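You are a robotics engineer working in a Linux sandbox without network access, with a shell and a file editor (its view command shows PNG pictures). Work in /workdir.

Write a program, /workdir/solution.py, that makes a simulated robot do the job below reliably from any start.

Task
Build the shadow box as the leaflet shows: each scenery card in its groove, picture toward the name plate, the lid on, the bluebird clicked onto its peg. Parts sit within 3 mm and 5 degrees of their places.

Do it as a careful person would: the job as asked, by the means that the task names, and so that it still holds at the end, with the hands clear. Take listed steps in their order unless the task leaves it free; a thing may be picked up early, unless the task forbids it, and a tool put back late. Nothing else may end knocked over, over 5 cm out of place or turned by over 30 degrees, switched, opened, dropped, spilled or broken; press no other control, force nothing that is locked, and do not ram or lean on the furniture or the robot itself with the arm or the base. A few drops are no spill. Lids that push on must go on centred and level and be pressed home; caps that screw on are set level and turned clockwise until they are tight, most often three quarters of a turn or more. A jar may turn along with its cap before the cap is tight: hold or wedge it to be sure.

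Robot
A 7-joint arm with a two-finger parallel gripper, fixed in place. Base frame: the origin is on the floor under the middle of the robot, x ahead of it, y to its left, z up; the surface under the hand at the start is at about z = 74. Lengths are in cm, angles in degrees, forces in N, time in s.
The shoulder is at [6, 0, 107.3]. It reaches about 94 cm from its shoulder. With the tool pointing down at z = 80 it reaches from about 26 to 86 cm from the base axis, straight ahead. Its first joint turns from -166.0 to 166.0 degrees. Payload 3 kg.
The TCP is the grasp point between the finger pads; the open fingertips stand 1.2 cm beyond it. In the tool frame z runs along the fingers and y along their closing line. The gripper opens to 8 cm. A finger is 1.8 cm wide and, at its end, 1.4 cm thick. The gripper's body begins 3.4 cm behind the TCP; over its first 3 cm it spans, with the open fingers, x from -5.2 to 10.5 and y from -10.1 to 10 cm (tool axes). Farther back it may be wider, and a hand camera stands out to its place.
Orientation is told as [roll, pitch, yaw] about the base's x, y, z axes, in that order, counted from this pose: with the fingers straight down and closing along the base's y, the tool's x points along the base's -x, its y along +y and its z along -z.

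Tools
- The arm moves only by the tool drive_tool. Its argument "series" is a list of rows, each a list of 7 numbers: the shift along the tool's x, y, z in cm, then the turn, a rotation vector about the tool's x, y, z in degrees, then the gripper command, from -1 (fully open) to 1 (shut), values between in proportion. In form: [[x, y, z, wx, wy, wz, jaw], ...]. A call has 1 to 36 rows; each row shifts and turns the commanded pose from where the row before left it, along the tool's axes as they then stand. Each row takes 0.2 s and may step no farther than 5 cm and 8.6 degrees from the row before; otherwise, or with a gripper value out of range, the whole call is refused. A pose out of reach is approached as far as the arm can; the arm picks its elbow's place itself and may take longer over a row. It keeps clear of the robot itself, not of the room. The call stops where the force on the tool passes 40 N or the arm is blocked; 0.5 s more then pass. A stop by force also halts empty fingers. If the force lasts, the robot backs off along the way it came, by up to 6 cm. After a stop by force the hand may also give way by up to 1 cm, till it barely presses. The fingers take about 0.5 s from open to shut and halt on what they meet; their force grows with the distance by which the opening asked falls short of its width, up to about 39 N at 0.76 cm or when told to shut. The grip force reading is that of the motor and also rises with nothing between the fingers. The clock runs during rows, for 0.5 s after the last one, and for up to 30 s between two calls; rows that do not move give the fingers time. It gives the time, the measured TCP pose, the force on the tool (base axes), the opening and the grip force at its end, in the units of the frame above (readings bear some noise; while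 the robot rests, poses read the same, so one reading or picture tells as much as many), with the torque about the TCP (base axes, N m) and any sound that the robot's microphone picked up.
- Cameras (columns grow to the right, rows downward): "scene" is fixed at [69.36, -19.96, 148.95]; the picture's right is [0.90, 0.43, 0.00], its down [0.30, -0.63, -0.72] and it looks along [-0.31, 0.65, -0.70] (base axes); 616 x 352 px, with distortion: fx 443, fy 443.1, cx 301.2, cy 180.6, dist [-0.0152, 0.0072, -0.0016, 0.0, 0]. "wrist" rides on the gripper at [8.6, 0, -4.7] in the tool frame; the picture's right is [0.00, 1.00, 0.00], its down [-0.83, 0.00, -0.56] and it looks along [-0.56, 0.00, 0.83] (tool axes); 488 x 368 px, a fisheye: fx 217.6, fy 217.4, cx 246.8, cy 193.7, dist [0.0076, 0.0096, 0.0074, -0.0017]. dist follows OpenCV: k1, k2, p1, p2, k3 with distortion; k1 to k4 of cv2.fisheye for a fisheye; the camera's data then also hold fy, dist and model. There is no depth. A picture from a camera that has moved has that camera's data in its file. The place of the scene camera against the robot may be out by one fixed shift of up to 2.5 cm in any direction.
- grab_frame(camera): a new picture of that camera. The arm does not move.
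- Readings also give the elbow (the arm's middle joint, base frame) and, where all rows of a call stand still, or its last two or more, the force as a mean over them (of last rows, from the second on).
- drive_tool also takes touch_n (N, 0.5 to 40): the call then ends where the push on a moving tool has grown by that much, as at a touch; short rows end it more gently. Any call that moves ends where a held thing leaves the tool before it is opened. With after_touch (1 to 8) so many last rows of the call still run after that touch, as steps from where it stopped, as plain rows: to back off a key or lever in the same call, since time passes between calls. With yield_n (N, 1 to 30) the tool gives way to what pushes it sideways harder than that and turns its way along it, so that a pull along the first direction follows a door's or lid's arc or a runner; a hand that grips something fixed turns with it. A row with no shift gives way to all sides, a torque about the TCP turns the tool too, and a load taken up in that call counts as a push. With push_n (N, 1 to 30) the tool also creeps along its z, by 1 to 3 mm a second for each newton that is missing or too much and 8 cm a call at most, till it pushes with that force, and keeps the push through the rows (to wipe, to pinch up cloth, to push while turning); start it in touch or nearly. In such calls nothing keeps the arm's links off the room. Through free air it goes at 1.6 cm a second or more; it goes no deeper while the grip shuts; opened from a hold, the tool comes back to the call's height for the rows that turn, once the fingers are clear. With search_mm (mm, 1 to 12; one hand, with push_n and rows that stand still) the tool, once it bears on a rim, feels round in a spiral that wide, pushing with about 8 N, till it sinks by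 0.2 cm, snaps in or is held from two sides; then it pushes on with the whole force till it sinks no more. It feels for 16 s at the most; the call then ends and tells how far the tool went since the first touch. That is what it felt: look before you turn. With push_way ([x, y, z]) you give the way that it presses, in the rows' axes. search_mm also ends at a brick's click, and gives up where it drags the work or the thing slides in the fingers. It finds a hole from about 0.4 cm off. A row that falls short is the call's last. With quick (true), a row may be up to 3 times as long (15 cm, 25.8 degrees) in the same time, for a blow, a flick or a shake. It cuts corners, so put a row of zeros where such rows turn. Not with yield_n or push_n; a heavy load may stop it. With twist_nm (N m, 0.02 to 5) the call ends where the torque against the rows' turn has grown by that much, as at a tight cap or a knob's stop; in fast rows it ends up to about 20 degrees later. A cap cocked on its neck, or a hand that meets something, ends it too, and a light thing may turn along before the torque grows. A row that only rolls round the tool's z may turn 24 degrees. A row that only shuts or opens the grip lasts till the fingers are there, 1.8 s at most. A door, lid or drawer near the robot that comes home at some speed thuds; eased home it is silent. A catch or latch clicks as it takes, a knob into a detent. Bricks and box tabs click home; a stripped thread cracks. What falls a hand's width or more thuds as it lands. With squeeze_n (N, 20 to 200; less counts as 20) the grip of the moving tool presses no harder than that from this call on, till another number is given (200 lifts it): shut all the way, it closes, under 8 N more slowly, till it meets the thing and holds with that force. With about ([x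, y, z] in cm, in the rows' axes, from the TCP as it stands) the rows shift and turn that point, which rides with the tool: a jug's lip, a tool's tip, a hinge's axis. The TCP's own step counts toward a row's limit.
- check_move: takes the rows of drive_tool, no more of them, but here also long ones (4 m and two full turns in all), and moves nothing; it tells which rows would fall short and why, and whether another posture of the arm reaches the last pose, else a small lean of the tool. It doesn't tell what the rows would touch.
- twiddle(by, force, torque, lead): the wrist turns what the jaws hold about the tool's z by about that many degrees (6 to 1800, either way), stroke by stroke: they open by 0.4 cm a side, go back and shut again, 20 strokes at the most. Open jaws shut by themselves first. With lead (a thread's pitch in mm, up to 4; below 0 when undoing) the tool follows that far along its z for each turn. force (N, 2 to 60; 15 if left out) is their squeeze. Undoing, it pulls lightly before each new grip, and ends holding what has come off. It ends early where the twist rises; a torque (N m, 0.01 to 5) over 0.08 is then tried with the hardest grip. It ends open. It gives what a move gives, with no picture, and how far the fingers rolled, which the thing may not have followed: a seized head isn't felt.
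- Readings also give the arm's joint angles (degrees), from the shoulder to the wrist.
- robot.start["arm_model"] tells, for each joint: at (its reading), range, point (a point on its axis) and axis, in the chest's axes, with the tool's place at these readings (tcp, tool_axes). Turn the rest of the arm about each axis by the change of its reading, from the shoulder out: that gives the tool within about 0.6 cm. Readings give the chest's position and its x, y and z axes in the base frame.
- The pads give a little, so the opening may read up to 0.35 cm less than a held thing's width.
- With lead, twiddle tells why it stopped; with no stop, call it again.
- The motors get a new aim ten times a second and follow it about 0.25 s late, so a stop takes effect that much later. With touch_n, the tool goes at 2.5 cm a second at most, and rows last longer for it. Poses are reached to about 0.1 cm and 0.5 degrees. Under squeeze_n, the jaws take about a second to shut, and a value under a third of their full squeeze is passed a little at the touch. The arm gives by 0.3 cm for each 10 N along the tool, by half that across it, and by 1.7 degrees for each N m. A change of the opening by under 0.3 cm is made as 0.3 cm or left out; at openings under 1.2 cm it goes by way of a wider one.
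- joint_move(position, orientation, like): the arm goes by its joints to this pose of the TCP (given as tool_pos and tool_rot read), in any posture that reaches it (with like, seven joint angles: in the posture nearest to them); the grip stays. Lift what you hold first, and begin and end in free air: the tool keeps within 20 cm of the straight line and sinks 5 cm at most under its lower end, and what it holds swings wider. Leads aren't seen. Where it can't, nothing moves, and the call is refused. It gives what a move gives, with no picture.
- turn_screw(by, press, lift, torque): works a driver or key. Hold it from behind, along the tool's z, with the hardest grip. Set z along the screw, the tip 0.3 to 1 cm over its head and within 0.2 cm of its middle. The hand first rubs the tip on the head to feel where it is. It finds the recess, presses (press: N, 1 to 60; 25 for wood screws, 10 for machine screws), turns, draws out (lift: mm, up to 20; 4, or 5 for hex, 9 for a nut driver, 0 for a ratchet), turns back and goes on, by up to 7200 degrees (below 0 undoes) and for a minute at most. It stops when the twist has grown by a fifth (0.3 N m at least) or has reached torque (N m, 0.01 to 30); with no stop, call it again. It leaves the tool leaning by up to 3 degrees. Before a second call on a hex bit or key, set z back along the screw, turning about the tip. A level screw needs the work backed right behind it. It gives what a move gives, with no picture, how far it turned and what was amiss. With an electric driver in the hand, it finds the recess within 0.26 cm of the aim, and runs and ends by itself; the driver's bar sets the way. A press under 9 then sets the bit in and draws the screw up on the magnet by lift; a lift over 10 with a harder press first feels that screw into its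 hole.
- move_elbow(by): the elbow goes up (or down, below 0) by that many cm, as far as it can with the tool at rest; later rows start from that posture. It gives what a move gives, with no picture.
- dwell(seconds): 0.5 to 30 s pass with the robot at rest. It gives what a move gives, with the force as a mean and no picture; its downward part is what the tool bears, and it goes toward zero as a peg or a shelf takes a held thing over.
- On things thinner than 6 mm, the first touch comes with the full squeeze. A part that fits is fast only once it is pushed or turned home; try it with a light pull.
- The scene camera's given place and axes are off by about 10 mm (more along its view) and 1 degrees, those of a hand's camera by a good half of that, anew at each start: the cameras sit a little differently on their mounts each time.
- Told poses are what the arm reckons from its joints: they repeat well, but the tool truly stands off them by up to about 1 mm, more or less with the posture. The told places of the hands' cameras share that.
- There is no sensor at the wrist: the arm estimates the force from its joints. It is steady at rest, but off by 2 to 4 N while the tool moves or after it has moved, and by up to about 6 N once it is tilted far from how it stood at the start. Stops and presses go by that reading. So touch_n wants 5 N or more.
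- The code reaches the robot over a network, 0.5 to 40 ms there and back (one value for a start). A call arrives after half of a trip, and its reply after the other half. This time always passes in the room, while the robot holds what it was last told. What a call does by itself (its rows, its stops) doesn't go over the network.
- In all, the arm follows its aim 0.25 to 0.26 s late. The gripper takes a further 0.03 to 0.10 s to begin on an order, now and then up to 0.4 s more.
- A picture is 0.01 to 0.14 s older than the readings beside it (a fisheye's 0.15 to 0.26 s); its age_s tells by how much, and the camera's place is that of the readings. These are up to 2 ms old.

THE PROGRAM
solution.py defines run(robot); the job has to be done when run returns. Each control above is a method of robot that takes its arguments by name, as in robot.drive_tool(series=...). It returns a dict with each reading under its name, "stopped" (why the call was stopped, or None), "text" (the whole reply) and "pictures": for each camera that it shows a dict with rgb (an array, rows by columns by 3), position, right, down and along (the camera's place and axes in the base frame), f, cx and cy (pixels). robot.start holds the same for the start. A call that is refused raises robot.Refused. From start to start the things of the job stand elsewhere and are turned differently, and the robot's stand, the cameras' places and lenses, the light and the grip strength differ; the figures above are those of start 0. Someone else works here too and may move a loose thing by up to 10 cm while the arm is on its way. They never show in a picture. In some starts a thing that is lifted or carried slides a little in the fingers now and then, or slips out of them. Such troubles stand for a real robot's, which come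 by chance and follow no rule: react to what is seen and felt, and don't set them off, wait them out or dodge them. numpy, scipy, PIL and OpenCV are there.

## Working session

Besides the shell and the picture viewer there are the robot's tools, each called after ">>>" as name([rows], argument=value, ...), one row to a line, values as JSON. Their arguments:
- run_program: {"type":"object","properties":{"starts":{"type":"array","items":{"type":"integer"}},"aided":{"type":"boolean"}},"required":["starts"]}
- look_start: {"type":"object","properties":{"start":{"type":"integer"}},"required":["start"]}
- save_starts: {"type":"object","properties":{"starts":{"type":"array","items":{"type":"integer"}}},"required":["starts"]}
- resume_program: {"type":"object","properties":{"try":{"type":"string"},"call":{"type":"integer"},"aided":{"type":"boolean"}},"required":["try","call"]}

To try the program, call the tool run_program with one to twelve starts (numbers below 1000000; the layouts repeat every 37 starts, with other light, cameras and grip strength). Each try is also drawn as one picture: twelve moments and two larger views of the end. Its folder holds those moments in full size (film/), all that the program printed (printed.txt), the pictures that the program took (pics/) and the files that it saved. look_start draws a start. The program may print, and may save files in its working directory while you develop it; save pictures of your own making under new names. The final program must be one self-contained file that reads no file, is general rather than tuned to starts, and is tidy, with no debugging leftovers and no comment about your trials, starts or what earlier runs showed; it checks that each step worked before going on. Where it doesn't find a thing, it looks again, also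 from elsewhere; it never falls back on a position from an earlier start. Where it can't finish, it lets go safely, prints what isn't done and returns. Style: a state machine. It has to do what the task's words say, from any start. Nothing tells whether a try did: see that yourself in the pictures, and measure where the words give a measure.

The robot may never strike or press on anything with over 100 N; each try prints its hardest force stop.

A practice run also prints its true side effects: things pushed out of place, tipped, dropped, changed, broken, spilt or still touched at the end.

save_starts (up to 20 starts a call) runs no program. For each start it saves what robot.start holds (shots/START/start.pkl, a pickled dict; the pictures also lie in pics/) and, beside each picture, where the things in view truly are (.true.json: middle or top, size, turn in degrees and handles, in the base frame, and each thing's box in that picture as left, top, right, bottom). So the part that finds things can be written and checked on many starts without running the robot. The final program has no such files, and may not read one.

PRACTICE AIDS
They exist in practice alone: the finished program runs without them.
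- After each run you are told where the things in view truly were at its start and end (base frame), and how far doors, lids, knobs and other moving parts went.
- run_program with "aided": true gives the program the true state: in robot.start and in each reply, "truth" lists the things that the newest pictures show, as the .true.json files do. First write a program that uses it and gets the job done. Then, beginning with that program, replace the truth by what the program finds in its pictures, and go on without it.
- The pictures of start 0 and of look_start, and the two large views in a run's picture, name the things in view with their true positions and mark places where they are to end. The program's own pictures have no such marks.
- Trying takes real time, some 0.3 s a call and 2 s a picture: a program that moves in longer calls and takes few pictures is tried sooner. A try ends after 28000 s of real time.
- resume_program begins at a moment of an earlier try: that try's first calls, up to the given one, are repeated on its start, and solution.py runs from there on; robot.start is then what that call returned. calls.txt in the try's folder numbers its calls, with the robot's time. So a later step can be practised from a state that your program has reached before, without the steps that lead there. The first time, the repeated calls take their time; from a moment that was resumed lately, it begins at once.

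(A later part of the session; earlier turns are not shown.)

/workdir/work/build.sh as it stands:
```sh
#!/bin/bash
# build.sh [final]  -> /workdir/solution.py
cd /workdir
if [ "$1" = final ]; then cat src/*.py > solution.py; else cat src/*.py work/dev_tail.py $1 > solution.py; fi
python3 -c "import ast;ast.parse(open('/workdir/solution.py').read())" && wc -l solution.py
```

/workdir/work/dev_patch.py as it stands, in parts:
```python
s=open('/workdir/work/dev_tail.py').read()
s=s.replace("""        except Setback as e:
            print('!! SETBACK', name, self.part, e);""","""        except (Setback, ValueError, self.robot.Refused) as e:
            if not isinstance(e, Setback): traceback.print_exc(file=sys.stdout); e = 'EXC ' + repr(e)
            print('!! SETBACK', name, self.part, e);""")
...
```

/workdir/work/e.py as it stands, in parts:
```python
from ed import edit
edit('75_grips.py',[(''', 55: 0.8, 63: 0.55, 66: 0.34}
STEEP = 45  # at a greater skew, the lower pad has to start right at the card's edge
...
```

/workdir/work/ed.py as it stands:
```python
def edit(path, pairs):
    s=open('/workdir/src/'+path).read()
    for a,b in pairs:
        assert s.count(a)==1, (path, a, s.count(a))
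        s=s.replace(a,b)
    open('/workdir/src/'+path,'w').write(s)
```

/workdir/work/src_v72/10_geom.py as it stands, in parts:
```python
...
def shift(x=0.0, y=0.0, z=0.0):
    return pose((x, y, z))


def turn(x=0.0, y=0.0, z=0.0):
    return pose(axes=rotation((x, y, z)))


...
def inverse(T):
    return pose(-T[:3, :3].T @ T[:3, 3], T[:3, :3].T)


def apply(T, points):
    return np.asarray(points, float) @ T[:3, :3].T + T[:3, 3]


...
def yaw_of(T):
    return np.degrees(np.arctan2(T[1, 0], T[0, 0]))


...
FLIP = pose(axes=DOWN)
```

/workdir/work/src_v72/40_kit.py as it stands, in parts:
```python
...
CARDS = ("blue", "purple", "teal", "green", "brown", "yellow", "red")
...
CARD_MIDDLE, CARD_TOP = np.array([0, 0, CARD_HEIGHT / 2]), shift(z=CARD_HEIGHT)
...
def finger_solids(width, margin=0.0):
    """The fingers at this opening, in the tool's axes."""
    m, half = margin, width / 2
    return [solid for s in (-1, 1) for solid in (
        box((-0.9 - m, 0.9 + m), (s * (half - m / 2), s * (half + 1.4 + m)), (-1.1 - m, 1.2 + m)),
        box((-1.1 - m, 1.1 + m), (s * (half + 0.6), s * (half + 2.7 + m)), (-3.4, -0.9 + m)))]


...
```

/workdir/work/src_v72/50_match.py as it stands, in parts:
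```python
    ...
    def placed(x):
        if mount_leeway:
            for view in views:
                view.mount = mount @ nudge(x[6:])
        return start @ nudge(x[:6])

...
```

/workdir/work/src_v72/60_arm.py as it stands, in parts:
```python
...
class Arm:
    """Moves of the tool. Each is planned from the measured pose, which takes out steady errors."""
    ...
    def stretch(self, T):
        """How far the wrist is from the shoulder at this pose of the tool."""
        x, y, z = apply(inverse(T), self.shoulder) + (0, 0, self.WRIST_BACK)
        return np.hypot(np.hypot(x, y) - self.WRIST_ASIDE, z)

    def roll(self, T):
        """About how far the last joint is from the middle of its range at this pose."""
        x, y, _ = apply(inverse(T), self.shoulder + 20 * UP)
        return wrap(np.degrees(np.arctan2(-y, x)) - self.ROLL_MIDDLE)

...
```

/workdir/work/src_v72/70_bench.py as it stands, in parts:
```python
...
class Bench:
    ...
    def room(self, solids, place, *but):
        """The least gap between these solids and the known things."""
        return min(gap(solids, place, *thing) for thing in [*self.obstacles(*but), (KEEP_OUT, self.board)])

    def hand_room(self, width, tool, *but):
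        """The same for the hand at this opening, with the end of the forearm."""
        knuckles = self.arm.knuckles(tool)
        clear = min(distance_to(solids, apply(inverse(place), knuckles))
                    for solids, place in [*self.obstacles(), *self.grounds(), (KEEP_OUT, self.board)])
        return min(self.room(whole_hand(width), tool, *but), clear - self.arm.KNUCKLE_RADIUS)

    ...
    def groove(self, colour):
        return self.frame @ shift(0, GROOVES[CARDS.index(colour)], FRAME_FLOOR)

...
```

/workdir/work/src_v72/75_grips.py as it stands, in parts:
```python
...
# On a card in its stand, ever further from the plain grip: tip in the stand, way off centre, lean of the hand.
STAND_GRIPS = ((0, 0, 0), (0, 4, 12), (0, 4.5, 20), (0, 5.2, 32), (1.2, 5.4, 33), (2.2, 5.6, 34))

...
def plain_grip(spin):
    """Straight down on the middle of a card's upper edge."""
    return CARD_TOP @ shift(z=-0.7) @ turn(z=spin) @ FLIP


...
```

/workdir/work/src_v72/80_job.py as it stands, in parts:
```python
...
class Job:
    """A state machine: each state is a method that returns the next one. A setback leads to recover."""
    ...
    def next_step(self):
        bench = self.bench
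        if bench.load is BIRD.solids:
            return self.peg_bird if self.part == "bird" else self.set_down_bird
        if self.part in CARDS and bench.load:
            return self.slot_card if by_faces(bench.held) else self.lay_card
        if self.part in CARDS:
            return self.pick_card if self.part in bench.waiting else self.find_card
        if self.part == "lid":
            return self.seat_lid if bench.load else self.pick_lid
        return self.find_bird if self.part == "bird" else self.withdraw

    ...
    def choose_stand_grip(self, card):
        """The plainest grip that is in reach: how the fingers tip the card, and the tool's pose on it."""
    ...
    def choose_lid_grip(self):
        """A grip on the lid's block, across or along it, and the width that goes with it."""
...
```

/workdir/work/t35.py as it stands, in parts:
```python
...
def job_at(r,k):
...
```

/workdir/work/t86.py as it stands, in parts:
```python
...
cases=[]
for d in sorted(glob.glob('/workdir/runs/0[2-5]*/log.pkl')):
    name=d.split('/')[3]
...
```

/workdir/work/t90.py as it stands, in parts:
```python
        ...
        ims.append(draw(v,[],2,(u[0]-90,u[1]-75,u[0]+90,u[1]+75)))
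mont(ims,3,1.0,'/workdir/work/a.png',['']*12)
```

```bash
cd /workdir; cat > work/t104.py <<'E'
from t35 import *
r=Run('032_start10'); k=[s[0] for s in r.L['states']].index('pick_card'); job=job_at(r,k); arm,bench=job.arm,job.bench
card=bench.board@bench.waiting['blue']; print(card[:3,3],yaw_of(card),arm.shoulder)
near=np.sign(apply(inverse(card),arm.shoulder)); print(near)
for side,(tip,offset,lean),spin in product((near[0],-near[0]),STAND_GRIPS,(0,180)):
    tipped, grip = turn(x=-near[1] * tip), plain_grip(spin)
    if lean: grip = CARD_TOP @ shift(x=side * offset, z=-0.3) @ turn(y=side * lean) @ turn(z=spin) @ FLIP
    tool=card@tipped@grip
    print(side,tip,offset,lean,spin,'stretch %.2f %.2f roll %.0f room %.2f %.2f'%(arm.stretch(tool),arm.stretch(shift(z=14.5)@tool),arm.roll(tool),bench.hand_room(2.4,tool,'blue'),bench.room(finger_solids(.2),tool,'blue')))
E
cd work; python3 t104.py; cd ..; sed -n '/pick_card blue/,/check_card blue/p' runs/032_start10/trace.txt | cut -c1-170 | head -40
```

```text
[34.39 81.5  74.79] -47.058250367915676 [  6.     0.   107.32]
[ 1. -1.  1.]
1.0 0 0 0 0 stretch 77.54 78.42 roll 163 room 2.70 4.10
1.0 0 0 0 180 stretch 77.54 78.42 roll -17 room 2.70 4.10
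1.0 0 4 12 0 stretch 74.05 74.82 roll 154 room 2.59 4.10
1.0 0 4 12 180 stretch 74.05 74.82 roll -26 room 2.59 4.10
1.0 0 4.5 20 0 stretch 72.93 73.49 roll 149 room 2.10 3.50
1.0 0 4.5 20 180 stretch 72.93 73.49 roll -31 room 1.56 3.50
1.0 0 5.2 32 0 stretch 71.64 71.78 roll 140 room 0.72 2.39
1.0 0 5.2 32 180 stretch 71.64 71.78 roll -40 room -0.95 2.39
1.0 1.2 5.4 33 0 stretch 71.01 71.09 roll 139 room 0.60 2.18
1.0 1.2 5.4 33 180 stretch 71.01 71.09 roll -41 room -1.15 2.18
1.0 2.2 5.6 34 0 stretch 70.48 70.49 roll 137 room 0.48 1.97
1.0 2.2 5.6 34 180 stretch 70.48 70.49 roll -43 room -1.36 1.97
-1.0 0 0 0 0 stretch 77.54 78.42 roll 163 room 2.70 4.10
-1.0 0 0 0 180 stretch 77.54 78.42 roll -17 room 2.70 4.10
-1.0 0 4 12 0 stretch 81.75 82.74 roll 169 room -2.85 4.10
-1.0 0 4 12 180 stretch 81.75 82.74 roll -11 room -2.85 4.10
-1.0 0 4.5 20 0 stretch 83.67 84.61 roll 172 room -5.68 4.10
-1.0 0 4.5 20 180 stretch 83.67 84.61 roll -8 room -5.68 4.10
-1.0 0 5.2 32 0 stretch 86.64 87.37 roll 174 room -8.50 4.10
-1.0 0 5.2 32 180 stretch 86.64 87.37 roll -6 room -8.50 4.10
-1.0 1.2 5.4 33 0 stretch 86.49 87.19 roll 175 room -8.76 3.89
-1.0 1.2 5.4 33 180 stretch 86.49 87.19 roll -5 room -8.76 3.89
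-1.0 2.2 5.6 34 0 stretch 86.43 87.09 roll 176 room -9.32 3.71
-1.0 2.2 5.6 34 180 stretch 86.43 87.09 roll -4 room -9.32 3.71
== [1] pick_card blue @22
#23 check_move manages<can_go<choose_stand_grip every row is in reach
#24 52s pick_card 21r  p[33.29, 73.1, 92.48] r[-0.1, 32.9, -47.1] F[0.7, 1.9, 0.4] w8.0 q7 86.3  
#26 53s pick_card 4r  p[36.27, 75.9, 91.48] r[-0.1, 32.9, -47.1] F[-0.8, 0.6, -0.4] w8.0 q7 90.0  
  fit blue v[11, 12] pick_card at [34.31 81.48 74.8 ] yaw -47.02 lean 0.36 moved [-0.03 -0.07  0.02 -0.36  0.    0.04] score 0.98 n 416
#28 55s take<pick_card 6r  p[37.86, 77.41, 87.48] r[1.5, 33.2, -46.6] F[-0.8, 0.4, 1.3] w2.38 q7 90.7  
#29 57s feel<take<pick_card 6r {'touch_n': 8.0} p[37.88, 77.38, 84.51] r[1.5, 33.2, -46.6] F[-1.3, 1.2, -0.5] w2.38 q7 89.9  
#30 59s grip<shut_on<take 7r {'squeeze_n': 20} p[37.9, 77.39, 84.55] r[1.7, 33.2, -46.3] F[-1.2, 1.5, -0.4] w0.2 q7 89.7  
#31 61s grip<shut_on<take 5r {'squeeze_n': 200} p[37.91, 77.39, 84.55] r[1.7, 33.2, -46.2] F[-1.2, 1.5, -0.4] w0.2 q7 89.6  
#32 63s pick_card 7r  p[37.85, 77.36, 86.77] r[1.7, 33.2, -46.3] F[-2.0, 0.4, -2.1] w0.2 q7 90.2  
== [2] slot_card blue @32
== [3] regrip_card blue @32
#33 check_move manages<can_go<suits every row is in reach
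#34 71s regrip_card 36r  p[52.0, 31.23, 104.47] r[-4.6, 31.1, 126.5] F[-0.4, 1.3, 1.1] w0.2 q7 -65.4  
#35 73s regrip_card 8r  p[52.37, 29.73, 88.59] r[-0.1, 33.4, 132.8] F[0.2, 1.5, 1.3] w0.2 q7 -59.4  
#36 77s feel<regrip_card 19r {'touch_n': 8.0} p[52.38, 29.79, 84.56] r[-0.1, 33.4, 132.9] F[0.2, 0.8, 1.2] w0.2 q7 -56.3 stopped in row 17: the force on the tool changed 
#37 78s feel<regrip_card 5r {'touch_n': 8.0} p[52.39, 29.8, 84.56] r[-0.1, 33.4, 132.9] F[-0.3, 1.2, 1.8] w0.2 q7 -56.3 stopped in row 2: the force on the tool changed by
#38 80s grip<let_go<regrip_card 5r {'squeeze_n': 200} p[52.39, 29.8, 84.56] r[-0.1, 33.4, 132.8] F[-0.1, 0.8, 0.9] w1.2 q7 -56.3  
#39 82s regrip_card 8r  p[56.14, 25.78, 84.06] r[0.1, -0.1, 133.1] F[0.7, -0.7, -0.3] w1.2 q7 -105.6  
#40 84s grip<shut_on<regrip_card 7r {'squeeze_n': 20} p[56.14, 25.78, 84.06] r[0.1, -0.1, 133.1] F[0.1, 0.0, -0.5] w0.2 q7 -105.5  
#41 86s grip<shut_on<regrip_card 5r {'squeeze_n': 200} p[56.14, 25.78, 84.06] r[0.1, -0.1, 133.1] F[0.2, 0.0, -0.5] w0.2 q7 -105.5  
== [4] slot_card blue @41
#42 89s slot_card 15r  p[39.75, 47.24, 98.79] r[0.0, -0.2, 126.2] F[-0.2, 1.8, -0.2] w0.2 q7 -69.5  
  fit FRAME v[13] fit_frame<track_frame<slot_card at [47.97 48.23 74.84] yaw 125.97 lean 0.01 moved [ 0.    0.    0.    0.   -0.01  0.01] score 0.79 n 1611
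  fit held v[13] fit_line<fit_held_card<fit_held_card at [39.68 47.26 89.54] yaw 126.03 lean 0.20 moved [ 0.    0.    0.   -0.12  0.   -0.16] score 0.88 n 261
  fit held v[13] fit_line<fit_held_card<fit_held_card at [39.63 47.32 89.55] yaw 126.00 lean 0.20 moved [-0.    0.   -0.    0.02 -0.   -0.02] score 0.88 n 260
   HELD [ 0.08  0.    0.02 -0.1  -0.   -0.19] 0.88
#44 91s slot_card 5r  p[42.26, 43.94, 97.62] r[0.0, -0.1, 125.7] F[-2.2, 0.4, -0.3] w0.2 q7 -73.3  
  fit FRAME v[14] fit_frame<track_frame<slot_card at [47.97 48.26 74.85] yaw 126.02 lean 0.02 moved [ 0.   -0.   -0.   -0.   -0.02  0.  ] score 0.86 n 1257
#46 94s feel<slot_card 13r {'touch_n': 10} p[42.24, 43.97, 94.5] r[0.0, -0.1, 125.7] F[0.3, 1.1, 0.4] w0.2 q7 -72.6  
#47 98s feel<slot_card 18r {'touch_n': 10} p[42.19, 44.0, 85.67] r[0.0, -0.1, 125.7] F[0.1, 2.5, -0.2] w0.2 q7 -71.4  
#48 100s grip<let_go<slot_card 5r {'squeeze_n': 200} p[42.19, 44.0, 85.67] r[0.0, -0.1, 125.7] F[0.2, 2.5, 0.1] w1.2 q7 -71.4  
#49 102s rise<slot_card 8r  p[42.2, 43.98, 93.72] r[0.0, -0.1, 125.7] F[-1.6, 1.4, -0.1] w1.2 q7 -72.9  
== [5] check_card blue @49
```

```bash
cd /workdir; python3 - <<'E'
import sys; sys.path.insert(0,'/workdir/work')
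from ed import edit
edit('75_grips.py',[("(1.2, 5.4, 33), (2.2, 5.6, 34))","(1.2, 5.4, 33), (2.2, 5.6, 33), (3, 5.7, 33))")])
E
work/build.sh; awk 'length>120' src/*.py; cat > work/t105.py <<'E'
from t35 import *
import glob,os
seen={}
for d in sorted(glob.glob('/workdir/runs/0[67]*_start*')+glob.glob('/workdir/runs/03[27]_start*')+glob.glob('/workdir/runs/055_start*'),reverse=True):
    s=int(d.split('start')[-1])
    if s%37 in seen or not os.path.exists(d+'/log.pkl'): continue
    try:
        r=Run(d.split('/')[-1]); names=[x[0] for x in r.L['states']]
        if names[0]!='survey': continue
        k=names.index('pick_card'); job=job_at(r,k)
    except Exception as e: continue
    seen[s%37]=1; arm,bench=job.arm,job.bench; job.postponed=set(); out=[]
    for colour in CARDS:
        card=bench.board@bench.waiting[colour]; m=None
        for cut in (3,2,1.5,1,.8,.6,.4,.2,0):
            Arm.STRETCH=71.2-cut
            try: job.choose_stand_grip(card); m=cut; break
            except Setback: pass
        Arm.STRETCH=71.2
        if m is None or m<2: out.append((colour,m))
        del bench.waiting[colour]; bench.placed.append(colour)
    for cut in (3,2,1.5,1,.8,.6,.4,.2,0,None):
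        if cut is None: break
        Arm.STRETCH=71.2-cut
        try: job.choose_lid_grip(); break
        except Setback: pass
    Arm.STRETCH=71.2
    if cut!=3: out.append(('lid',cut))
    g=max(arm.stretch(shift(z=z)@bench.groove(c)@plain_grip(0)) for c in CARDS for z in (0,13))
    if g>69: out.append(('groove',round(71.2-g,1)))
    if out: print(s%37,out)
print(len(seen),sorted(set(range(37))-set(seen)))
E
cd work; timeout 560 python3 t105.py
```

```text
2592 solution.py
29 [('blue', 1.5), ('green', 1)]
23 [('blue', 1.5), ('green', 1.5), ('groove', np.float64(0.1))]
11 [('blue', 1), ('green', 1)]
13 [('blue', 1), ('green', 1.5)]
10 [('blue', 0.8)]
37 []
```

```bash
cd /workdir; cat work/x_stop.py; cat > work/x_far.py <<'E'
_cs0 = Job.choose_stand_grip
def _cs(self, card):
    global STAND_GRIPS
    keep = STAND_GRIPS
    STAND_GRIPS = keep[-1:] if int(self.robot.start["tool_pos"][0] * 100) % 2 else keep[-2:]
    print('GRIPS', STAND_GRIPS)
    try: return _cs0(self, card)
    finally: STAND_GRIPS = keep
Job.choose_stand_grip = _cs
E
work/build.sh "/workdir/work/x_far.py /workdir/work/x_stop.py"
```

```text
_next0 = Job.next_step
Job.next_step = lambda self: self.withdraw if 'blue' in self.bench.placed else _next0(self)
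Job.TRIES = 5
2604 solution.py
```

>>> run_program(starts=[4006,3007,1009], aided=true)

```text
start 4006: the program ran to its end; ended at 144 s after 74 calls; force stops 0; side effects: none; picture: runs/075_start4006/film.png
truly, at the start (base frame, cm): shadow box frame middle [48.7, 48.8, 80.7], turned 126.0 degrees; blue scenery card middle [34.4, 81.5, 79.9], turned -47.0 degrees; purple scenery card middle [35.1, 60.3, 79.9], turned -47.0 degrees; teal scenery card middle [24.1, 72.0, 79.9], turned -47.0 degrees; green scenery card middle [45.3, 69.8, 79.9], turned -47.0 degrees; brown scenery card middle [29.8, 55.4, 79.9], turned -47.0 degrees; yellow scenery card middle [29.3, 76.7, 79.9], turned -47.0 degrees; red scenery card middle [40.0, 64.9, 79.9], turned -47.0 degrees; shadow box lid middle [75.7, 33.2, 77.1], turned -127.0 degrees; wooden bluebird middle [54.9, 36.2, 75.9], turned 107.0 degrees
truly, at the end (base frame, cm): shadow box frame middle [49.0, 48.0, 80.7], turned 126.0 degrees; blue scenery card middle [42.5, 43.2, 81.5], turned 126.0 degrees; purple scenery card middle [35.3, 59.4, 79.9], turned -47.0 degrees; teal scenery card middle [24.4, 71.1, 79.9], turned -47.0 degrees; green scenery card middle [45.5, 69.0, 79.9], turned -47.0 degrees; brown scenery card middle [30.0, 54.5, 79.9], turned -47.0 degrees; yellow scenery card middle [29.5, 75.9, 79.9], turned -47.0 degrees; red scenery card middle [40.2, 64.0, 79.9], turned -47.0 degrees; shadow box lid middle [76.0, 32.4, 77.1], turned -127.0 degrees; wooden bluebird middle [55.1, 35.4, 75.9], turned 107.0 degrees; shadow box project board middle [50.5, 48.3, 75.2], turned -47.0 degrees; shadow box leaflet middle [70.7, 74.1, 87.3], turned -54.0 degrees
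Not done: purple, teal, green, brown, yellow, red, lid, bird
SETBACKS [('slot_card', 'blue', 'the frame is not where it was')] heard []
cpu 17 s, calls 74, views 21

start 3007: the program ran to its end; ended at 126 s after 66 calls; force stops 0; side effects: none; picture: runs/075_start3007/film.png
truly, at the start (base frame, cm): shadow box frame middle [48.7, 48.8, 80.7], turned 126.0 degrees; blue scenery card middle [34.4, 81.5, 79.9], turned -47.0 degrees; purple scenery card middle [35.1, 60.3, 79.9], turned -47.0 degrees; teal scenery card middle [24.1, 72.0, 79.9], turned -47.0 degrees; green scenery card middle [45.3, 69.8, 79.9], turned -47.0 degrees; brown scenery card middle [29.8, 55.4, 79.9], turned -47.0 degrees; yellow scenery card middle [29.3, 76.7, 79.9], turned -47.0 degrees; red scenery card middle [40.0, 64.9, 79.9], turned -47.0 degrees; shadow box lid middle [75.7, 33.2, 77.1], turned -127.0 degrees; wooden bluebird middle [54.8, 36.2, 75.9], turned 107.0 degrees; shadow box project board middle [50.2, 49.1, 75.2], turned -47.0 degrees
truly, at the end (base frame, cm): shadow box frame middle [49.0, 48.0, 80.7], turned 126.0 degrees; blue scenery card middle [42.4, 43.2, 81.5], turned 126.0 degrees; purple scenery card middle [35.3, 59.4, 79.9], turned -47.0 degrees; teal scenery card middle [24.4, 71.2, 79.9], turned -47.0 degrees; green scenery card middle [45.5, 69.0, 79.9], turned -47.0 degrees; brown scenery card middle [30.0, 54.4, 79.9], turned -47.0 degrees; yellow scenery card middle [29.5, 75.9, 79.9], turned -47.0 degrees; red scenery card middle [40.2, 64.0, 79.9], turned -47.0 degrees; shadow box lid middle [76.0, 32.4, 77.1], turned -127.0 degrees; wooden bluebird middle [55.1, 35.4, 75.9], turned 107.0 degrees; shadow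 box project board middle [50.5, 48.3, 75.2], turned -47.0 degrees; shadow box leaflet middle [70.7, 74.1, 87.3], turned -54.0 degrees
Not done: purple, teal, green, brown, yellow, red, lid, bird
SETBACKS [('slot_card', 'blue', 'the frame is not where it was')] heard []
cpu 16 s, calls 66, views 20

start 1009: the program ran to its end; ended at 108 s after 55 calls; force stops 0; side effects: none; picture: runs/075_start1009/film.png
truly, at the start (base frame, cm): shadow box frame middle [48.7, 48.8, 80.7], turned 126.0 degrees; blue scenery card middle [34.4, 81.5, 79.9], turned -47.0 degrees; purple scenery card middle [35.1, 60.3, 79.9], turned -47.0 degrees; teal scenery card middle [24.1, 72.0, 79.9], turned -47.0 degrees; green scenery card middle [45.3, 69.8, 79.9], turned -47.0 degrees; brown scenery card middle [29.8, 55.4, 79.9], turned -47.0 degrees; yellow scenery card middle [29.3, 76.7, 79.9], turned -47.0 degrees; red scenery card middle [40.0, 64.9, 79.9], turned -47.0 degrees; shadow box lid middle [75.7, 33.2, 77.1], turned -127.0 degrees; wooden bluebird middle [54.8, 36.2, 75.9], turned 107.0 degrees
truly, at the end (base frame, cm): shadow box frame middle [48.8, 48.2, 80.7], turned 126.0 degrees; blue scenery card middle [42.2, 43.5, 81.5], turned 126.0 degrees; purple scenery card middle [35.1, 59.6, 79.9], turned -47.0 degrees; teal scenery card middle [24.1, 71.3, 79.9], turned -47.0 degrees; green scenery card middle [45.3, 69.2, 79.9], turned -47.0 degrees; brown scenery card middle [29.8, 54.7, 79.9], turned -47.0 degrees; yellow scenery card middle [29.2, 76.1, 79.9], turned -47.0 degrees; red scenery card middle [40.0, 64.2, 79.9], turned -47.0 degrees; shadow box lid middle [75.8, 32.8, 77.1], turned -126.0 degrees; wooden bluebird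 middle [55.0, 35.7, 75.9], turned 107.0 degrees; shadow box project board middle [50.3, 48.5, 75.2], turned -47.0 degrees; shadow box leaflet middle [70.7, 74.1, 87.3], turned -54.0 degrees
Not done: purple, teal, green, brown, yellow, red, lid, bird
SETBACKS [] heard []
cpu 12 s, calls 55, views 16
```

```bash
cd /workdir; for r in 075_start4006 075_start1009; do grep "fit BOARD" runs/$r/trace.txt | cut -c1-150 | tail -3; sed -n '/pick_card blue/,/slot_card blue/p' runs/$r/trace.txt | cut -c1-170 | head -14; done; grep -h "fit FRAME" runs/032_start10/trace.txt | sed -n '18,22p' | cut -c1-150; python3 - <<'E'
import sys; sys.path.insert(0,'/workdir/work')
from t35 import *
for n in ('075_start4006','075_start3007','075_start1009'):
    r=Run(n); k=[s[0] for s in r.L['states']].index('pick_card'); job=job_at(r,k); print(n,(job.bench.board@job.bench.waiting['blue'])[:3,3])
    c0=r.L['states'][k][1]
    for i in range(c0,c0+14):
        t=r.C[i][2].get('truth')
        if t:
            f=[x for x in t if 'green' in x['name']]
            if f: print('   ',i+1,r.C[i][3][:30],f[0]['centre'])
E
```

```text
  fit BOARD v[0, 1, 2] find_board<survey at [50.43 49.09 74.89] yaw -47.25 lean 0.05 moved [ 0.31 -0.38  0.   -0.    0.05 -0.46] score 0.71 n 1826
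  fit BOARD v[0, 1, 2] fitted<track_board<survey at [50.21 49.23 74.93] yaw -47.02 lean 0.14 moved [-0.25 -0.07  0.03 -0.02  0.14  0.23] score 0.76 n 
  fit BOARD v[14, 15, 16] fitted<track_board<recover at [50.47 48.41 74.9 ] yaw -46.97 lean 0.14 moved [ 0.77 -0.37 -0.03  0.    0.14  0.04] score 0.9
== [1] pick_card blue @22
GRIPS ((3, 5.7, 33),)
#23 check_move manages<can_go<choose_stand_grip every row is in reach
#24 48s pick_card 21r  p[33.38, 72.96, 92.58] r[0.0, 33.1, -46.6] F[-0.2, 0.9, 2.0] w8.01 q7 86.1  
#26 50s pick_card 4r  p[36.5, 75.64, 91.61] r[-0.4, 32.8, -47.3] F[0.9, 0.3, -0.5] w8.01 q7 90.5  
  fit blue v[11, 12] pick_card at [34.08 81.62 74.97] yaw -47.11 lean 4.83 moved [-0.19 -0.22  0.03 -0.83 -0.   -0.1 ] score 0.29 n 414
  fit blue v[11, 12] pick_card at [34.39 81.61 74.94] yaw -47.08 lean 0.22 moved [ 0.03 -0.    0.01  1.78  0.   -0.06] score 0.96 n 418
  fit blue v[11, 12] pick_card at [34.39 81.61 74.94] yaw -47.08 lean 0.22 moved [ 0.03 -0.    0.01 -0.22  0.   -0.07] score 0.96 n 418
  fit blue v[11, 12] pick_card at [34.39 81.61 74.94] yaw -47.08 lean 0.20 moved [ 0.03 -0.    0.01 -2.2   0.   -0.06] score 0.95 n 418
  fit blue v[11, 12] pick_card at [34.86 81.21 74.9 ] yaw -46.37 lean 4.77 moved [ 0.64  0.08 -0.03  0.77  0.    0.65] score 0.30 n 424
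#28 52s take<pick_card 5r  p[37.96, 77.01, 87.64] r[3.7, 32.6, -45.0] F[0.4, -0.4, 0.7] w2.42 q7 88.5  
#29 53s feel<take<pick_card 7r {'touch_n': 8.0} p[37.88, 77.09, 84.61] r[3.7, 32.6, -45.0] F[-0.8, 1.6, 2.2] w2.42 q7 87.7  
#30 56s grip<take<pick_card 7r {'squeeze_n': 20} p[37.87, 77.1, 84.61] r[3.7, 32.6, -45.0] F[-0.7, 1.0, 2.1] w0.64 q7 87.7  
#31 58s grip<shut_on<take 7r {'squeeze_n': 20} p[37.88, 77.11, 84.63] r[3.1, 32.7, -45.2] F[1.1, 3.7, 2.0] w0.2 q7 88.1  
  fit BOARD v[0, 1, 2] find_board<survey at [50.06 48.46 74.9 ] yaw -47.23 lean 0.00 moved [-0.26 -0.36  0.   -0.   -0.    0.77] score 0.41 n 1751
  fit BOARD v[0, 1, 2] find_board<survey at [50.36 48.94 74.91] yaw -47.26 lean 0.04 moved [-0.16  0.55  0.   -0.01  0.04 -0.03] score 0.72 n 1732
  fit BOARD v[0, 1, 2] fitted<track_board<survey at [50.22 49.16 74.89] yaw -47.04 lean 0.09 moved [-0.25  0.05 -0.02 -0.05  0.07  0.23] score 0.79 n 
== [1] pick_card blue @22
GRIPS ((3, 5.7, 33),)
#23 check_move manages<can_go<choose_stand_grip every row is in reach
#24 47s pick_card 21r  p[33.52, 72.98, 92.54] r[-0.1, 32.8, -47.0] F[2.2, -1.3, 0.2] w8.01 q7 89.5  
#26 49s pick_card 4r  p[36.49, 75.65, 91.58] r[0.2, 32.9, -46.9] F[1.2, -0.5, -0.9] w8.01 q7 92.1  
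  fit blue v[11, 12] pick_card at [34.16 81.47 74.95] yaw -46.57 lean 4.75 moved [-0.09 -0.24  0.04 -0.75 -0.    0.46] score 0.31 n 412
  fit blue v[11, 12] pick_card at [34.41 81.53 75.  ] yaw -46.86 lean 0.06 moved [ 0.03 -0.01  0.11  1.94  0.    0.18] score 0.93 n 419
  fit blue v[11, 12] pick_card at [34.41 81.53 75.  ] yaw -46.86 lean 0.05 moved [ 0.03 -0.01  0.11 -0.05  0.    0.18] score 0.93 n 419
  fit blue v[11, 12] pick_card at [34.41 81.54 75.  ] yaw -46.86 lean 0.03 moved [ 0.03 -0.    0.11 -2.03 -0.    0.17] score 0.94 n 419
  fit blue v[11, 12] pick_card at [34.86 81.12 74.87] yaw -46.53 lean 4.43 moved [ 0.64  0.03 -0.03  0.43  0.    0.5 ] score 0.30 n 424
#28 50s take<pick_card 5r  p[37.97, 77.02, 87.67] r[3.7, 33.1, -44.8] F[1.4, -1.9, -0.9] w2.42 q7 90.1  
#29 52s feel<take<pick_card 6r {'touch_n': 8.0} p[38.01, 77.0, 84.68] r[3.7, 33.1, -44.8] F[1.2, -1.4, -0.2] w2.42 q7 89.1  
#30 55s grip<take<pick_card 7r {'squeeze_n': 20} p[37.99, 76.98, 84.66] r[3.7, 33.1, -44.8] F[0.9, -2.8, -1.2] w0.63 q7 89.1  
#31 57s grip<shut_on<take 7r {'squeeze_n': 20} p[37.99, 76.99, 84.69] r[3.4, 33.1, -44.9] F[3.5, 1.6, 0.5] w0.21 q7 89.3  
  fit FRAME v[0, 1, 2, 3, 4, 5, 6, 7, 8] calibrate<survey at [47.94 48.25 74.82] yaw 126.02 lean 0.15 moved [-0.01  0.   -0.03  0.03 -0.02 -0.02] scor
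  fit FRAME v[13] fit_frame<track_frame<slot_card at [47.97 48.23 74.84] yaw 125.97 lean 0.01 moved [ 0.    0.    0.    0.   -0.01  0.01] score 0.79 n
  fit FRAME v[14] fit_frame<track_frame<slot_card at [47.97 48.26 74.85] yaw 126.02 lean 0.02 moved [ 0.   -0.   -0.   -0.   -0.02  0.  ] score 0.86 n
  fit FRAME v[18] fit_frame<track_frame<slot_card at [48.04 48.21 74.77] yaw 125.49 lean 0.02 moved [-0.    0.01 -0.01  0.01  0.   -0.  ] score 0.78 n
  fit FRAME v[19] fit_frame<track_frame<slot_card at [47.98 48.25 74.8 ] yaw 126.04 lean 0.03 moved [-0.    0.01 -0.    0.02  0.   -0.  ] score 0.85 n
075_start4006 [34.37 81.63 74.93]
    23 manages<can_go<choose_stand_gr [45.3, 69.8, 79.9]
    24 pick_card [45.3, 69.8, 79.9]
    25 pick_card [45.3, 69.8, 79.9]
    26 pick_card [45.3, 69.8, 79.9]
    27 pick_card [45.3, 69.8, 79.9]
    28 take<pick_card [45.3, 69.8, 79.9]
    29 feel<take<pick_card [45.3, 69.8, 79.9]
    30 grip<take<pick_card [45.3, 69.8, 79.9]
    31 grip<shut_on<take [45.2, 69.8, 79.9]
    32 grip<shut_on<take [45.2, 69.8, 79.9]
    33 pick_card [45.5, 69.0, 79.9]
    34 manages<can_go<suits [45.5, 69.0, 79.9]
    35 regrip_card [45.5, 69.0, 79.9]
    36 feel<regrip_card [45.5, 69.0, 79.9]
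075_start3007 [34.39 81.49 74.81]
    23 manages<can_go<choose_stand_gr [45.3, 69.8, 79.9]
    24 pick_card [45.3, 69.8, 79.9]
    25 pick_card [45.3, 69.8, 79.9]
    26 pick_card [45.3, 69.8, 79.9]
    27 pick_card [45.3, 69.8, 79.9]
    28 take<pick_card [45.3, 69.8, 79.9]
    29 feel<take<pick_card [45.3, 69.8, 79.9]
    30 grip<take<pick_card [45.3, 69.8, 79.9]
    31 grip<shut_on<take [45.2, 69.7, 79.9]
    32 grip<shut_on<take [45.2, 69.7, 79.9]
    33 pick_card [45.5, 69.0, 79.9]
    34 manages<can_go<suits [45.5, 69.0, 79.9]
    35 regrip_card [45.5, 69.0, 79.9]
    36 feel<regrip_card [45.5, 69.0, 79.9]
075_start1009 [34.39 81.56 74.89]
    23 manages<can_go<choose_stand_gr [45.3, 69.8, 79.9]
    24 pick_card [45.3, 69.8, 79.9]
    25 pick_card [45.3, 69.8, 79.9]
    26 pick_card [45.3, 69.8, 79.9]
    27 pick_card [45.3, 69.8, 79.9]
    28 take<pick_card [45.3, 69.8, 79.9]
    29 feel<take<pick_card [45.3, 69.8, 79.9]
    30 grip<take<pick_card [45.3, 69.8, 79.9]
    31 grip<shut_on<take [45.2, 69.7, 79.9]
    32 grip<shut_on<take [45.2, 69.7, 79.9]
    33 pick_card [45.3, 69.2, 79.9]
    34 manages<can_go<suits [45.3, 69.2, 79.9]
    35 regrip_card [45.3, 69.2, 79.9]
    36 feel<regrip_card [45.3, 69.2, 79.9]
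```

```bash
cd /workdir; python3 - <<'E'
import sys; sys.path.insert(0,'/workdir/work')
from ed import edit
edit('75_grips.py',[("(1.2, 5.4, 33), (2.2, 5.6, 33), (3, 5.7, 33))","(1.2, 5.4, 33), (1.6, 5.7, 33), (2.2, 5.7, 33))")])
E
sed -i 's/keep\[-1:\] if int(self.robot.start\["tool_pos"\]\[0\] \* 100) % 2 else keep\[-2:\]/keep[-1:] if self.robot.start["tool_pos"][0] > 35 else keep[-2:]/' work/x_far.py; work/build.sh "/workdir/work/x_far.py /workdir/work/x_stop.py"; awk 'length>120' src/*.py
```

```text
2604 solution.py
```

>>> run_program(starts=[4006,3007,1009], aided=true)

```text
start 4006: the program ran to its end; ended at 108 s after 54 calls; force stops 0; side effects: none; picture: runs/076_start4006/film.png
truly, at the start (base frame, cm): shadow box frame middle [48.7, 48.8, 80.7], turned 126.0 degrees; blue scenery card middle [34.4, 81.5, 79.9], turned -47.0 degrees; purple scenery card middle [35.1, 60.3, 79.9], turned -47.0 degrees; teal scenery card middle [24.1, 72.0, 79.9], turned -47.0 degrees; green scenery card middle [45.3, 69.8, 79.9], turned -47.0 degrees; brown scenery card middle [29.8, 55.4, 79.9], turned -47.0 degrees; yellow scenery card middle [29.3, 76.7, 79.9], turned -47.0 degrees; red scenery card middle [40.0, 64.9, 79.9], turned -47.0 degrees; shadow box lid middle [75.7, 33.2, 77.1], turned -127.0 degrees; wooden bluebird middle [54.9, 36.2, 75.9], turned 107.0 degrees
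truly, at the end (base frame, cm): shadow box frame middle [48.8, 48.9, 80.7], turned 126.0 degrees; blue scenery card middle [42.3, 44.2, 81.5], turned 126.0 degrees; purple scenery card middle [35.1, 60.3, 79.9], turned -47.0 degrees; teal scenery card middle [24.2, 72.0, 79.9], turned -47.0 degrees; green scenery card middle [45.3, 69.8, 79.9], turned -47.0 degrees; brown scenery card middle [29.8, 55.4, 79.9], turned -47.0 degrees; yellow scenery card middle [29.3, 76.8, 79.9], turned -47.0 degrees; red scenery card middle [40.0, 64.9, 79.9], turned -47.0 degrees; shadow box lid middle [75.7, 33.2, 77.1], turned -127.0 degrees; wooden bluebird middle [54.9, 36.2, 75.9], turned 107.0 degrees; shadow box project board middle [50.2, 49.1, 75.2], turned -47.0 degrees; shadow box leaflet middle [70.7, 74.1, 87.3], turned -54.0 degrees
Not done: purple, teal, green, brown, yellow, red, lid, bird
SETBACKS [] heard []
cpu 13 s, calls 54, views 16

start 3007: the program ran to its end; ended at 107 s after 54 calls; force stops 0; side effects: none; picture: runs/076_start3007/film.png
truly, at the start (base frame, cm): shadow box frame middle [48.7, 48.8, 80.7], turned 126.0 degrees; blue scenery card middle [34.4, 81.5, 79.9], turned -47.0 degrees; purple scenery card middle [35.1, 60.3, 79.9], turned -47.0 degrees; teal scenery card middle [24.1, 72.0, 79.9], turned -47.0 degrees; green scenery card middle [45.3, 69.8, 79.9], turned -47.0 degrees; brown scenery card middle [29.8, 55.4, 79.9], turned -47.0 degrees; yellow scenery card middle [29.3, 76.7, 79.9], turned -47.0 degrees; red scenery card middle [40.0, 64.9, 79.9], turned -47.0 degrees; shadow box lid middle [75.7, 33.2, 77.1], turned -127.0 degrees; wooden bluebird middle [54.8, 36.2, 75.9], turned 107.0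 degrees; shadow box project board middle [50.2, 49.1, 75.2], turned -47.0 degrees
truly, at the end (base frame, cm): shadow box frame middle [48.8, 48.8, 80.7], turned 126.0 degrees; blue scenery card middle [42.2, 44.1, 81.5], turned 126.0 degrees; purple scenery card middle [35.1, 60.3, 79.9], turned -47.0 degrees; teal scenery card middle [24.2, 72.0, 79.9], turned -47.0 degrees; green scenery card middle [45.3, 69.8, 79.9], turned -47.0 degrees; brown scenery card middle [29.8, 55.4, 79.9], turned -47.0 degrees; yellow scenery card middle [29.3, 76.8, 79.9], turned -47.0 degrees; red scenery card middle [40.0, 64.9, 79.9], turned -47.0 degrees; shadow box lid middle [75.7, 33.2, 77.1], turned -127.0 degrees; wooden bluebird middle [54.9, 36.2, 75.9], turned 107.0 degrees; shadow box project board middle [50.2, 49.1, 75.2], turned -47.0 degrees; shadow box leaflet middle [70.7, 74.1, 87.3], turned -54.0 degrees
Not done: purple, teal, green, brown, yellow, red, lid, bird
SETBACKS [] heard []
cpu 13 s, calls 54, views 16

start 1009: the program ran to its end; ended at 107 s after 55 calls; force stops 1, the hardest at 40 N; side effects: none; picture: runs/076_start1009/film.png
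truly, at the start (base frame, cm): shadow box frame middle [48.7, 48.8, 80.7], turned 126.0 degrees; blue scenery card middle [34.4, 81.5, 79.9], turned -47.0 degrees; purple scenery card middle [35.1, 60.3, 79.9], turned -47.0 degrees; teal scenery card middle [24.1, 72.0, 79.9], turned -47.0 degrees; green scenery card middle [45.3, 69.8, 79.9], turned -47.0 degrees; brown scenery card middle [29.8, 55.4, 79.9], turned -47.0 degrees; yellow scenery card middle [29.3, 76.7, 79.9], turned -47.0 degrees; red scenery card middle [40.0, 64.9, 79.9], turned -47.0 degrees; shadow box lid middle [75.7, 33.2, 77.1], turned -127.0 degrees; wooden bluebird middle [54.8, 36.2, 75.9], turned 107.0 degrees
truly, at the end (base frame, cm): shadow box frame middle [48.7, 48.8, 80.7], turned 126.0 degrees; blue scenery card middle [42.2, 44.0, 81.5], turned 126.0 degrees; purple scenery card middle [35.0, 60.2, 79.9], turned -47.0 degrees; teal scenery card middle [24.1, 71.9, 79.9], turned -47.0 degrees; green scenery card middle [45.2, 69.8, 79.9], turned -47.0 degrees; brown scenery card middle [29.7, 55.3, 79.9], turned -47.0 degrees; yellow scenery card middle [29.2, 76.7, 79.9], turned -47.0 degrees; red scenery card middle [39.9, 64.8, 79.9], turned -47.0 degrees; shadow box lid middle [75.7, 33.2, 77.1], turned -127.0 degrees; wooden bluebird middle [54.8, 36.2, 75.9], turned 107.0 degrees; shadow box project board middle [50.2, 49.1, 75.2], turned -47.0 degrees; shadow box leaflet middle [70.7, 74.1, 87.3], turned -54.0 degrees
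Not done: purple, teal, green, brown, yellow, red, lid, bird
SETBACKS [] heard []
cpu 13 s, calls 55, views 16
```

```bash
cd /workdir; grep -H GRIPS runs/076*/trace.txt; grep -n "^==\|SETBACK" runs/067_start3025/trace.txt | cut -c1-120 | sed -n 12,45p
```

```text
runs/076_start1009/trace.txt:GRIPS ((2.2, 5.7, 33),)
runs/076_start3007/trace.txt:GRIPS ((1.6, 5.7, 33), (2.2, 5.7, 33))
runs/076_start4006/trace.txt:GRIPS ((1.6, 5.7, 33), (2.2, 5.7, 33))
147:== [11] slot_card green @99
160:== [12] check_card green @108
163:== [13] pick_card brown @110
178:== [14] slot_card brown @121
190:!! SETBACK slot_card brown the card does not go into its groove
192:== [15] recover brown @129
209:== [16] slot_card brown @137
263:== [17] regrip_card brown @139
272:== [18] slot_card brown @147
285:== [19] check_card brown @156
288:== [20] pick_card yellow @158
303:== [21] slot_card yellow @169
316:!! SETBACK slot_card yellow the card does not go into its groove
318:== [22] recover yellow @178
335:== [23] slot_card yellow @186
389:== [24] regrip_card yellow @188
398:== [25] slot_card yellow @196
415:!! SETBACK slot_card yellow the card does not go into its groove
417:== [26] recover yellow @209
436:== [27] slot_card yellow @219
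490:== [28] regrip_card yellow @221
499:== [29] slot_card yellow @229
505:== [30] regrip_card yellow @231
514:== [31] slot_card yellow @239
527:== [32] check_card yellow @248
530:== [33] pick_card red @250
545:== [34] slot_card red @261
558:== [35] check_card red @270
561:== [36] pick_lid lid @272
564:!! SETBACK pick_lid lid the lid is not where it was
566:== [37] recover lid @274
588:== [38] pick_lid lid @283
599:== [39] seat_lid lid @293
620:== [40] find_bird bird @305
```

```bash
cd /workdir; sed -n '163,191p;303,317p;398,416p' runs/067_start3025/trace.txt | grep -v "fit brown\|fit yellow\|fit held" | cut -c1-215
```

```text
== [13] pick_card brown @110
#111 check_move manages<can_go<choose_stand_grip every row is in reach
#112 205s pick_card 20r  p[16.82, 34.68, 92.14] r[0.0, 0.2, 138.1] F[1.2, 0.7, -0.2] w7.99 q7 -52.8  
#114 206s pick_card 4r  p[19.46, 37.71, 91.23] r[0.0, 0.2, 138.0] F[0.2, 0.4, 0.8] w7.99 q7 -59.4  
#116 208s take<pick_card 6r  p[21.15, 39.6, 87.32] r[0.3, -0.1, 138.0] F[0.0, -0.2, -0.5] w2.41 q7 -71.0  
#117 210s feel<take<pick_card 7r {'touch_n': 8.0} p[21.08, 39.55, 84.19] r[0.3, 0.0, 138.0] F[0.6, 0.4, 1.6] w2.41 q7 -78.2  
#118 213s grip<take<pick_card 7r {'squeeze_n': 20} p[21.08, 39.56, 84.2] r[0.3, 0.0, 138.0] F[0.5, 0.7, 1.6] w0.78 q7 -78.2  
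#119 215s grip<shut_on<take 7r {'squeeze_n': 20} p[21.09, 39.57, 84.2] r[0.2, -0.1, 138.0] F[0.7, 1.2, 1.9] w0.18 q7 -78.2  
#120 217s grip<shut_on<take 5r {'squeeze_n': 200} p[21.09, 39.57, 84.19] r[0.2, -0.1, 138.0] F[0.7, 1.2, 1.9] w0.18 q7 -78.2  
#121 218s pick_card 7r  p[21.12, 39.53, 86.42] r[0.2, -0.1, 138.0] F[0.3, -0.1, -0.1] w0.18 q7 -72.8  
== [14] slot_card brown @121
#122 224s slot_card 24r  p[44.48, 37.5, 98.83] r[0.2, -0.1, 52.0] F[0.5, -0.4, -0.1] w0.18 q7 -11.3  
  fit FRAME v[33] fit_frame<track_frame<slot_card at [43.96 32.98 74.92] yaw -127.82 lean 0.01 moved [-0.   -0.   -0.    0.01  0.    0.01] score 0.80 n 1284
   HELD [ 0.18 -0.07  1.01 -0.11  0.02  0.22] 0.67
#124 226s slot_card 5r  p[41.71, 33.92, 97.18] r[-0.1, -8.0, 51.9] F[0.7, 0.9, 0.7] w0.18 q7 -3.9  
  fit FRAME v[34] fit_frame<track_frame<slot_card at [44.   32.99 74.93] yaw -127.89 lean 0.01 moved [-0.    0.   -0.    0.01  0.   -0.01] score 0.87 n 963
#126 228s feel<slot_card 11r {'touch_n': 10} p[41.69, 33.86, 94.91] r[-0.1, -8.1, 51.9] F[-2.8, -3.0, 4.0] w0.18 q7 -7.5  
#127 230s feel<slot_card 9r {'touch_n': 10} p[41.59, 33.66, 94.78] r[-0.1, -8.1, 51.8] F[0.4, -0.2, -0.9] w0.18 q7 -7.3 stopped in row 5: the force on the tool changed by as much as was asked; the commanded pos 
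#128 231s feel<slot_card 7r {'touch_n': 10} p[41.66, 33.76, 94.87] r[-0.1, -6.7, 51.7] F[-2.1, -3.3, 2.6] w0.18 q7 -7.5 stopped in row 3: the force on the tool changed by as much as was asked; the commanded pos 
#129 233s rise<slot_card 6r  p[41.65, 33.76, 96.69] r[-0.2, -6.0, 51.7] F[0.2, -0.4, -1.0] w0.18 q7 -4.7  
!! SETBACK slot_card brown the card does not go into its groove
brown: the card does not go into its groove
== [21] slot_card yellow @169
#170 311s slot_card 25r  p[42.63, 39.08, 98.95] r[-0.1, 0.0, 52.1] F[0.6, 0.0, -0.3] w0.18 q7 -8.6  
  fit FRAME v[44] fit_frame<track_frame<slot_card at [43.98 32.99 74.93] yaw -127.84 lean 0.02 moved [-0.    0.   -0.    0.01  0.01  0.  ] score 0.79 n 1201
   HELD [ 0.21  0.01  1.06  0.03  0.02 -0.34] 0.75
#172 312s slot_card 5r  p[39.79, 35.43, 97.17] r[0.2, -7.8, 52.5] F[-0.2, -0.2, -0.7] w0.18 q7 -0.6  
  fit FRAME v[45] fit_frame<track_frame<slot_card at [43.97 32.96 74.97] yaw -127.85 lean 0.01 moved [-0.    0.    0.    0.    0.01  0.  ] score 0.89 n 886
#174 315s feel<slot_card 11r {'touch_n': 10} p[39.77, 35.35, 94.96] r[-0.1, -8.3, 52.5] F[-2.4, -0.1, 2.8] w0.18 q7 -3.7  
#175 317s feel<slot_card 9r {'touch_n': 10} p[39.6, 35.19, 94.79] r[0.1, -7.9, 52.5] F[-0.4, -0.5, 0.7] w0.18 q7 -3.8 stopped in row 5: the force on the tool changed by as much as was asked; the commanded pos 
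#176 318s feel<slot_card 7r {'touch_n': 10} p[39.82, 35.5, 94.83] r[0.1, -6.3, 52.4] F[-0.2, 1.0, 0.4] w0.18 q7 -4.8 stopped in row 4: the force on the tool changed by as much as was asked; the commanded pos 
#177 319s feel<slot_card 6r {'touch_n': 10} p[39.91, 35.55, 94.81] r[0.1, -4.8, 52.2] F[-1.2, -3.1, 3.5] w0.18 q7 -5.6 stopped in row 3: the force on the tool changed by as much as was asked; the commanded pos 
#178 321s rise<slot_card 6r  p[39.87, 35.5, 96.76] r[0.0, -4.1, 52.2] F[-0.2, -0.5, -0.4] w0.18 q7 -2.6  
!! SETBACK slot_card yellow the card does not go into its groove
yellow: the card does not go into its groove
== [25] slot_card yellow @196
#197 360s slot_card 17r  p[42.58, 39.19, 98.78] r[0.0, -0.2, 52.1] F[0.3, 0.3, -0.4] w0.18 q7 -11.9  
  fit FRAME v[50] fit_frame<track_frame<slot_card at [43.99 32.98 74.91] yaw -127.84 lean 0.02 moved [-0.    0.   -0.    0.01  0.01 -0.  ] score 0.84 n 1103
   HELD [ 0.21  0.02  1.18 -0.01  0.02 -0.41] 0.69
#199 362s slot_card 5r  p[39.71, 35.3, 97.17] r[-0.2, -8.2, 52.6] F[0.9, -0.7, 0.1] w0.18 q7 4.2  
  fit FRAME v[51] fit_frame<track_frame<slot_card at [43.99 32.98 74.93] yaw -127.92 lean 0.01 moved [-0.   -0.   -0.    0.    0.   -0.01] score 0.86 n 881
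#201 365s feel<slot_card 11r {'touch_n': 10} p[39.79, 35.46, 95.07] r[-0.1, -8.6, 52.6] F[-0.3, 0.2, -0.1] w0.18 q7 -0.8 stopped in row 11: the force on the tool changed by as much as was asked; the commanded po 
#202 366s feel<slot_card 2r {'touch_n': 10} p[39.76, 35.44, 95.03] r[-0.2, -8.7, 52.6] F[-2.1, -1.2, 7.3] w0.18 q7 -0.7  
#203 368s feel<slot_card 10r {'touch_n': 10} p[39.95, 35.52, 94.2] r[-0.1, -4.5, 52.2] F[-1.0, -2.9, 8.0] w0.18 q7 -6.6 stopped in row 9: the force on the tool changed by as much as was asked; the commanded pos 
#204 369s feel<slot_card 4r {'touch_n': 10} p[40.26, 35.94, 93.73] r[0.1, -0.6, 52.4] F[-2.3, -2.5, 11.2] w0.18 q7 -12.7  
#205 370s feel<slot_card 17r {'touch_n': 10} p[40.23, 35.92, 93.77] r[0.0, -0.3, 52.6] F[-1.7, -3.7, 6.4] w0.18 q7 -12.5 stopped in row 2: the force on the tool changed by as much as was asked; the commanded pos 
#206 372s feel<slot_card 16r {'touch_n': 10} p[40.25, 35.87, 92.78] r[0.3, -0.3, 52.6] F[-2.6, -3.1, 4.8] w0.18 q7 -15.0 stopped in row 4: the force on the tool changed by as much as was asked; the commanded pos 
#207 373s feel<slot_card 14r {'touch_n': 10} p[40.18, 35.9, 92.22] r[0.0, -0.2, 52.5] F[-1.6, -4.6, 4.8] w0.18 q7 -15.4 stopped in row 4: the force on the tool changed by as much as was asked; the commanded pos 
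#208 374s feel<slot_card 13r {'touch_n': 10} p[40.17, 35.9, 91.95] r[-0.1, -0.7, 52.5] F[-2.0, -4.5, 4.3] w0.18 q7 -15.7 stopped in row 3: the force on the tool changed by as much as was asked; the commanded pos 
#209 376s rise<slot_card 7r  p[40.17, 35.99, 96.77] r[0.4, 0.2, 52.8] F[-0.2, -0.3, -0.7] w0.18 q7 -5.8  
!! SETBACK slot_card yellow the card does not go into its groove
yellow: the card does not go into its groove
```

```bash
cd /workdir; sed -n '/^def fit_line/,/^def fit_knocked_card/p' src/50_match.py; grep -l "does not go into" runs/0[4-7]*/printed.txt | tr '\n' ' '
```

```text
runs/046_start7/printed.txt runs/052_start2064/printed.txt runs/067_start3025/printed.txt 
```

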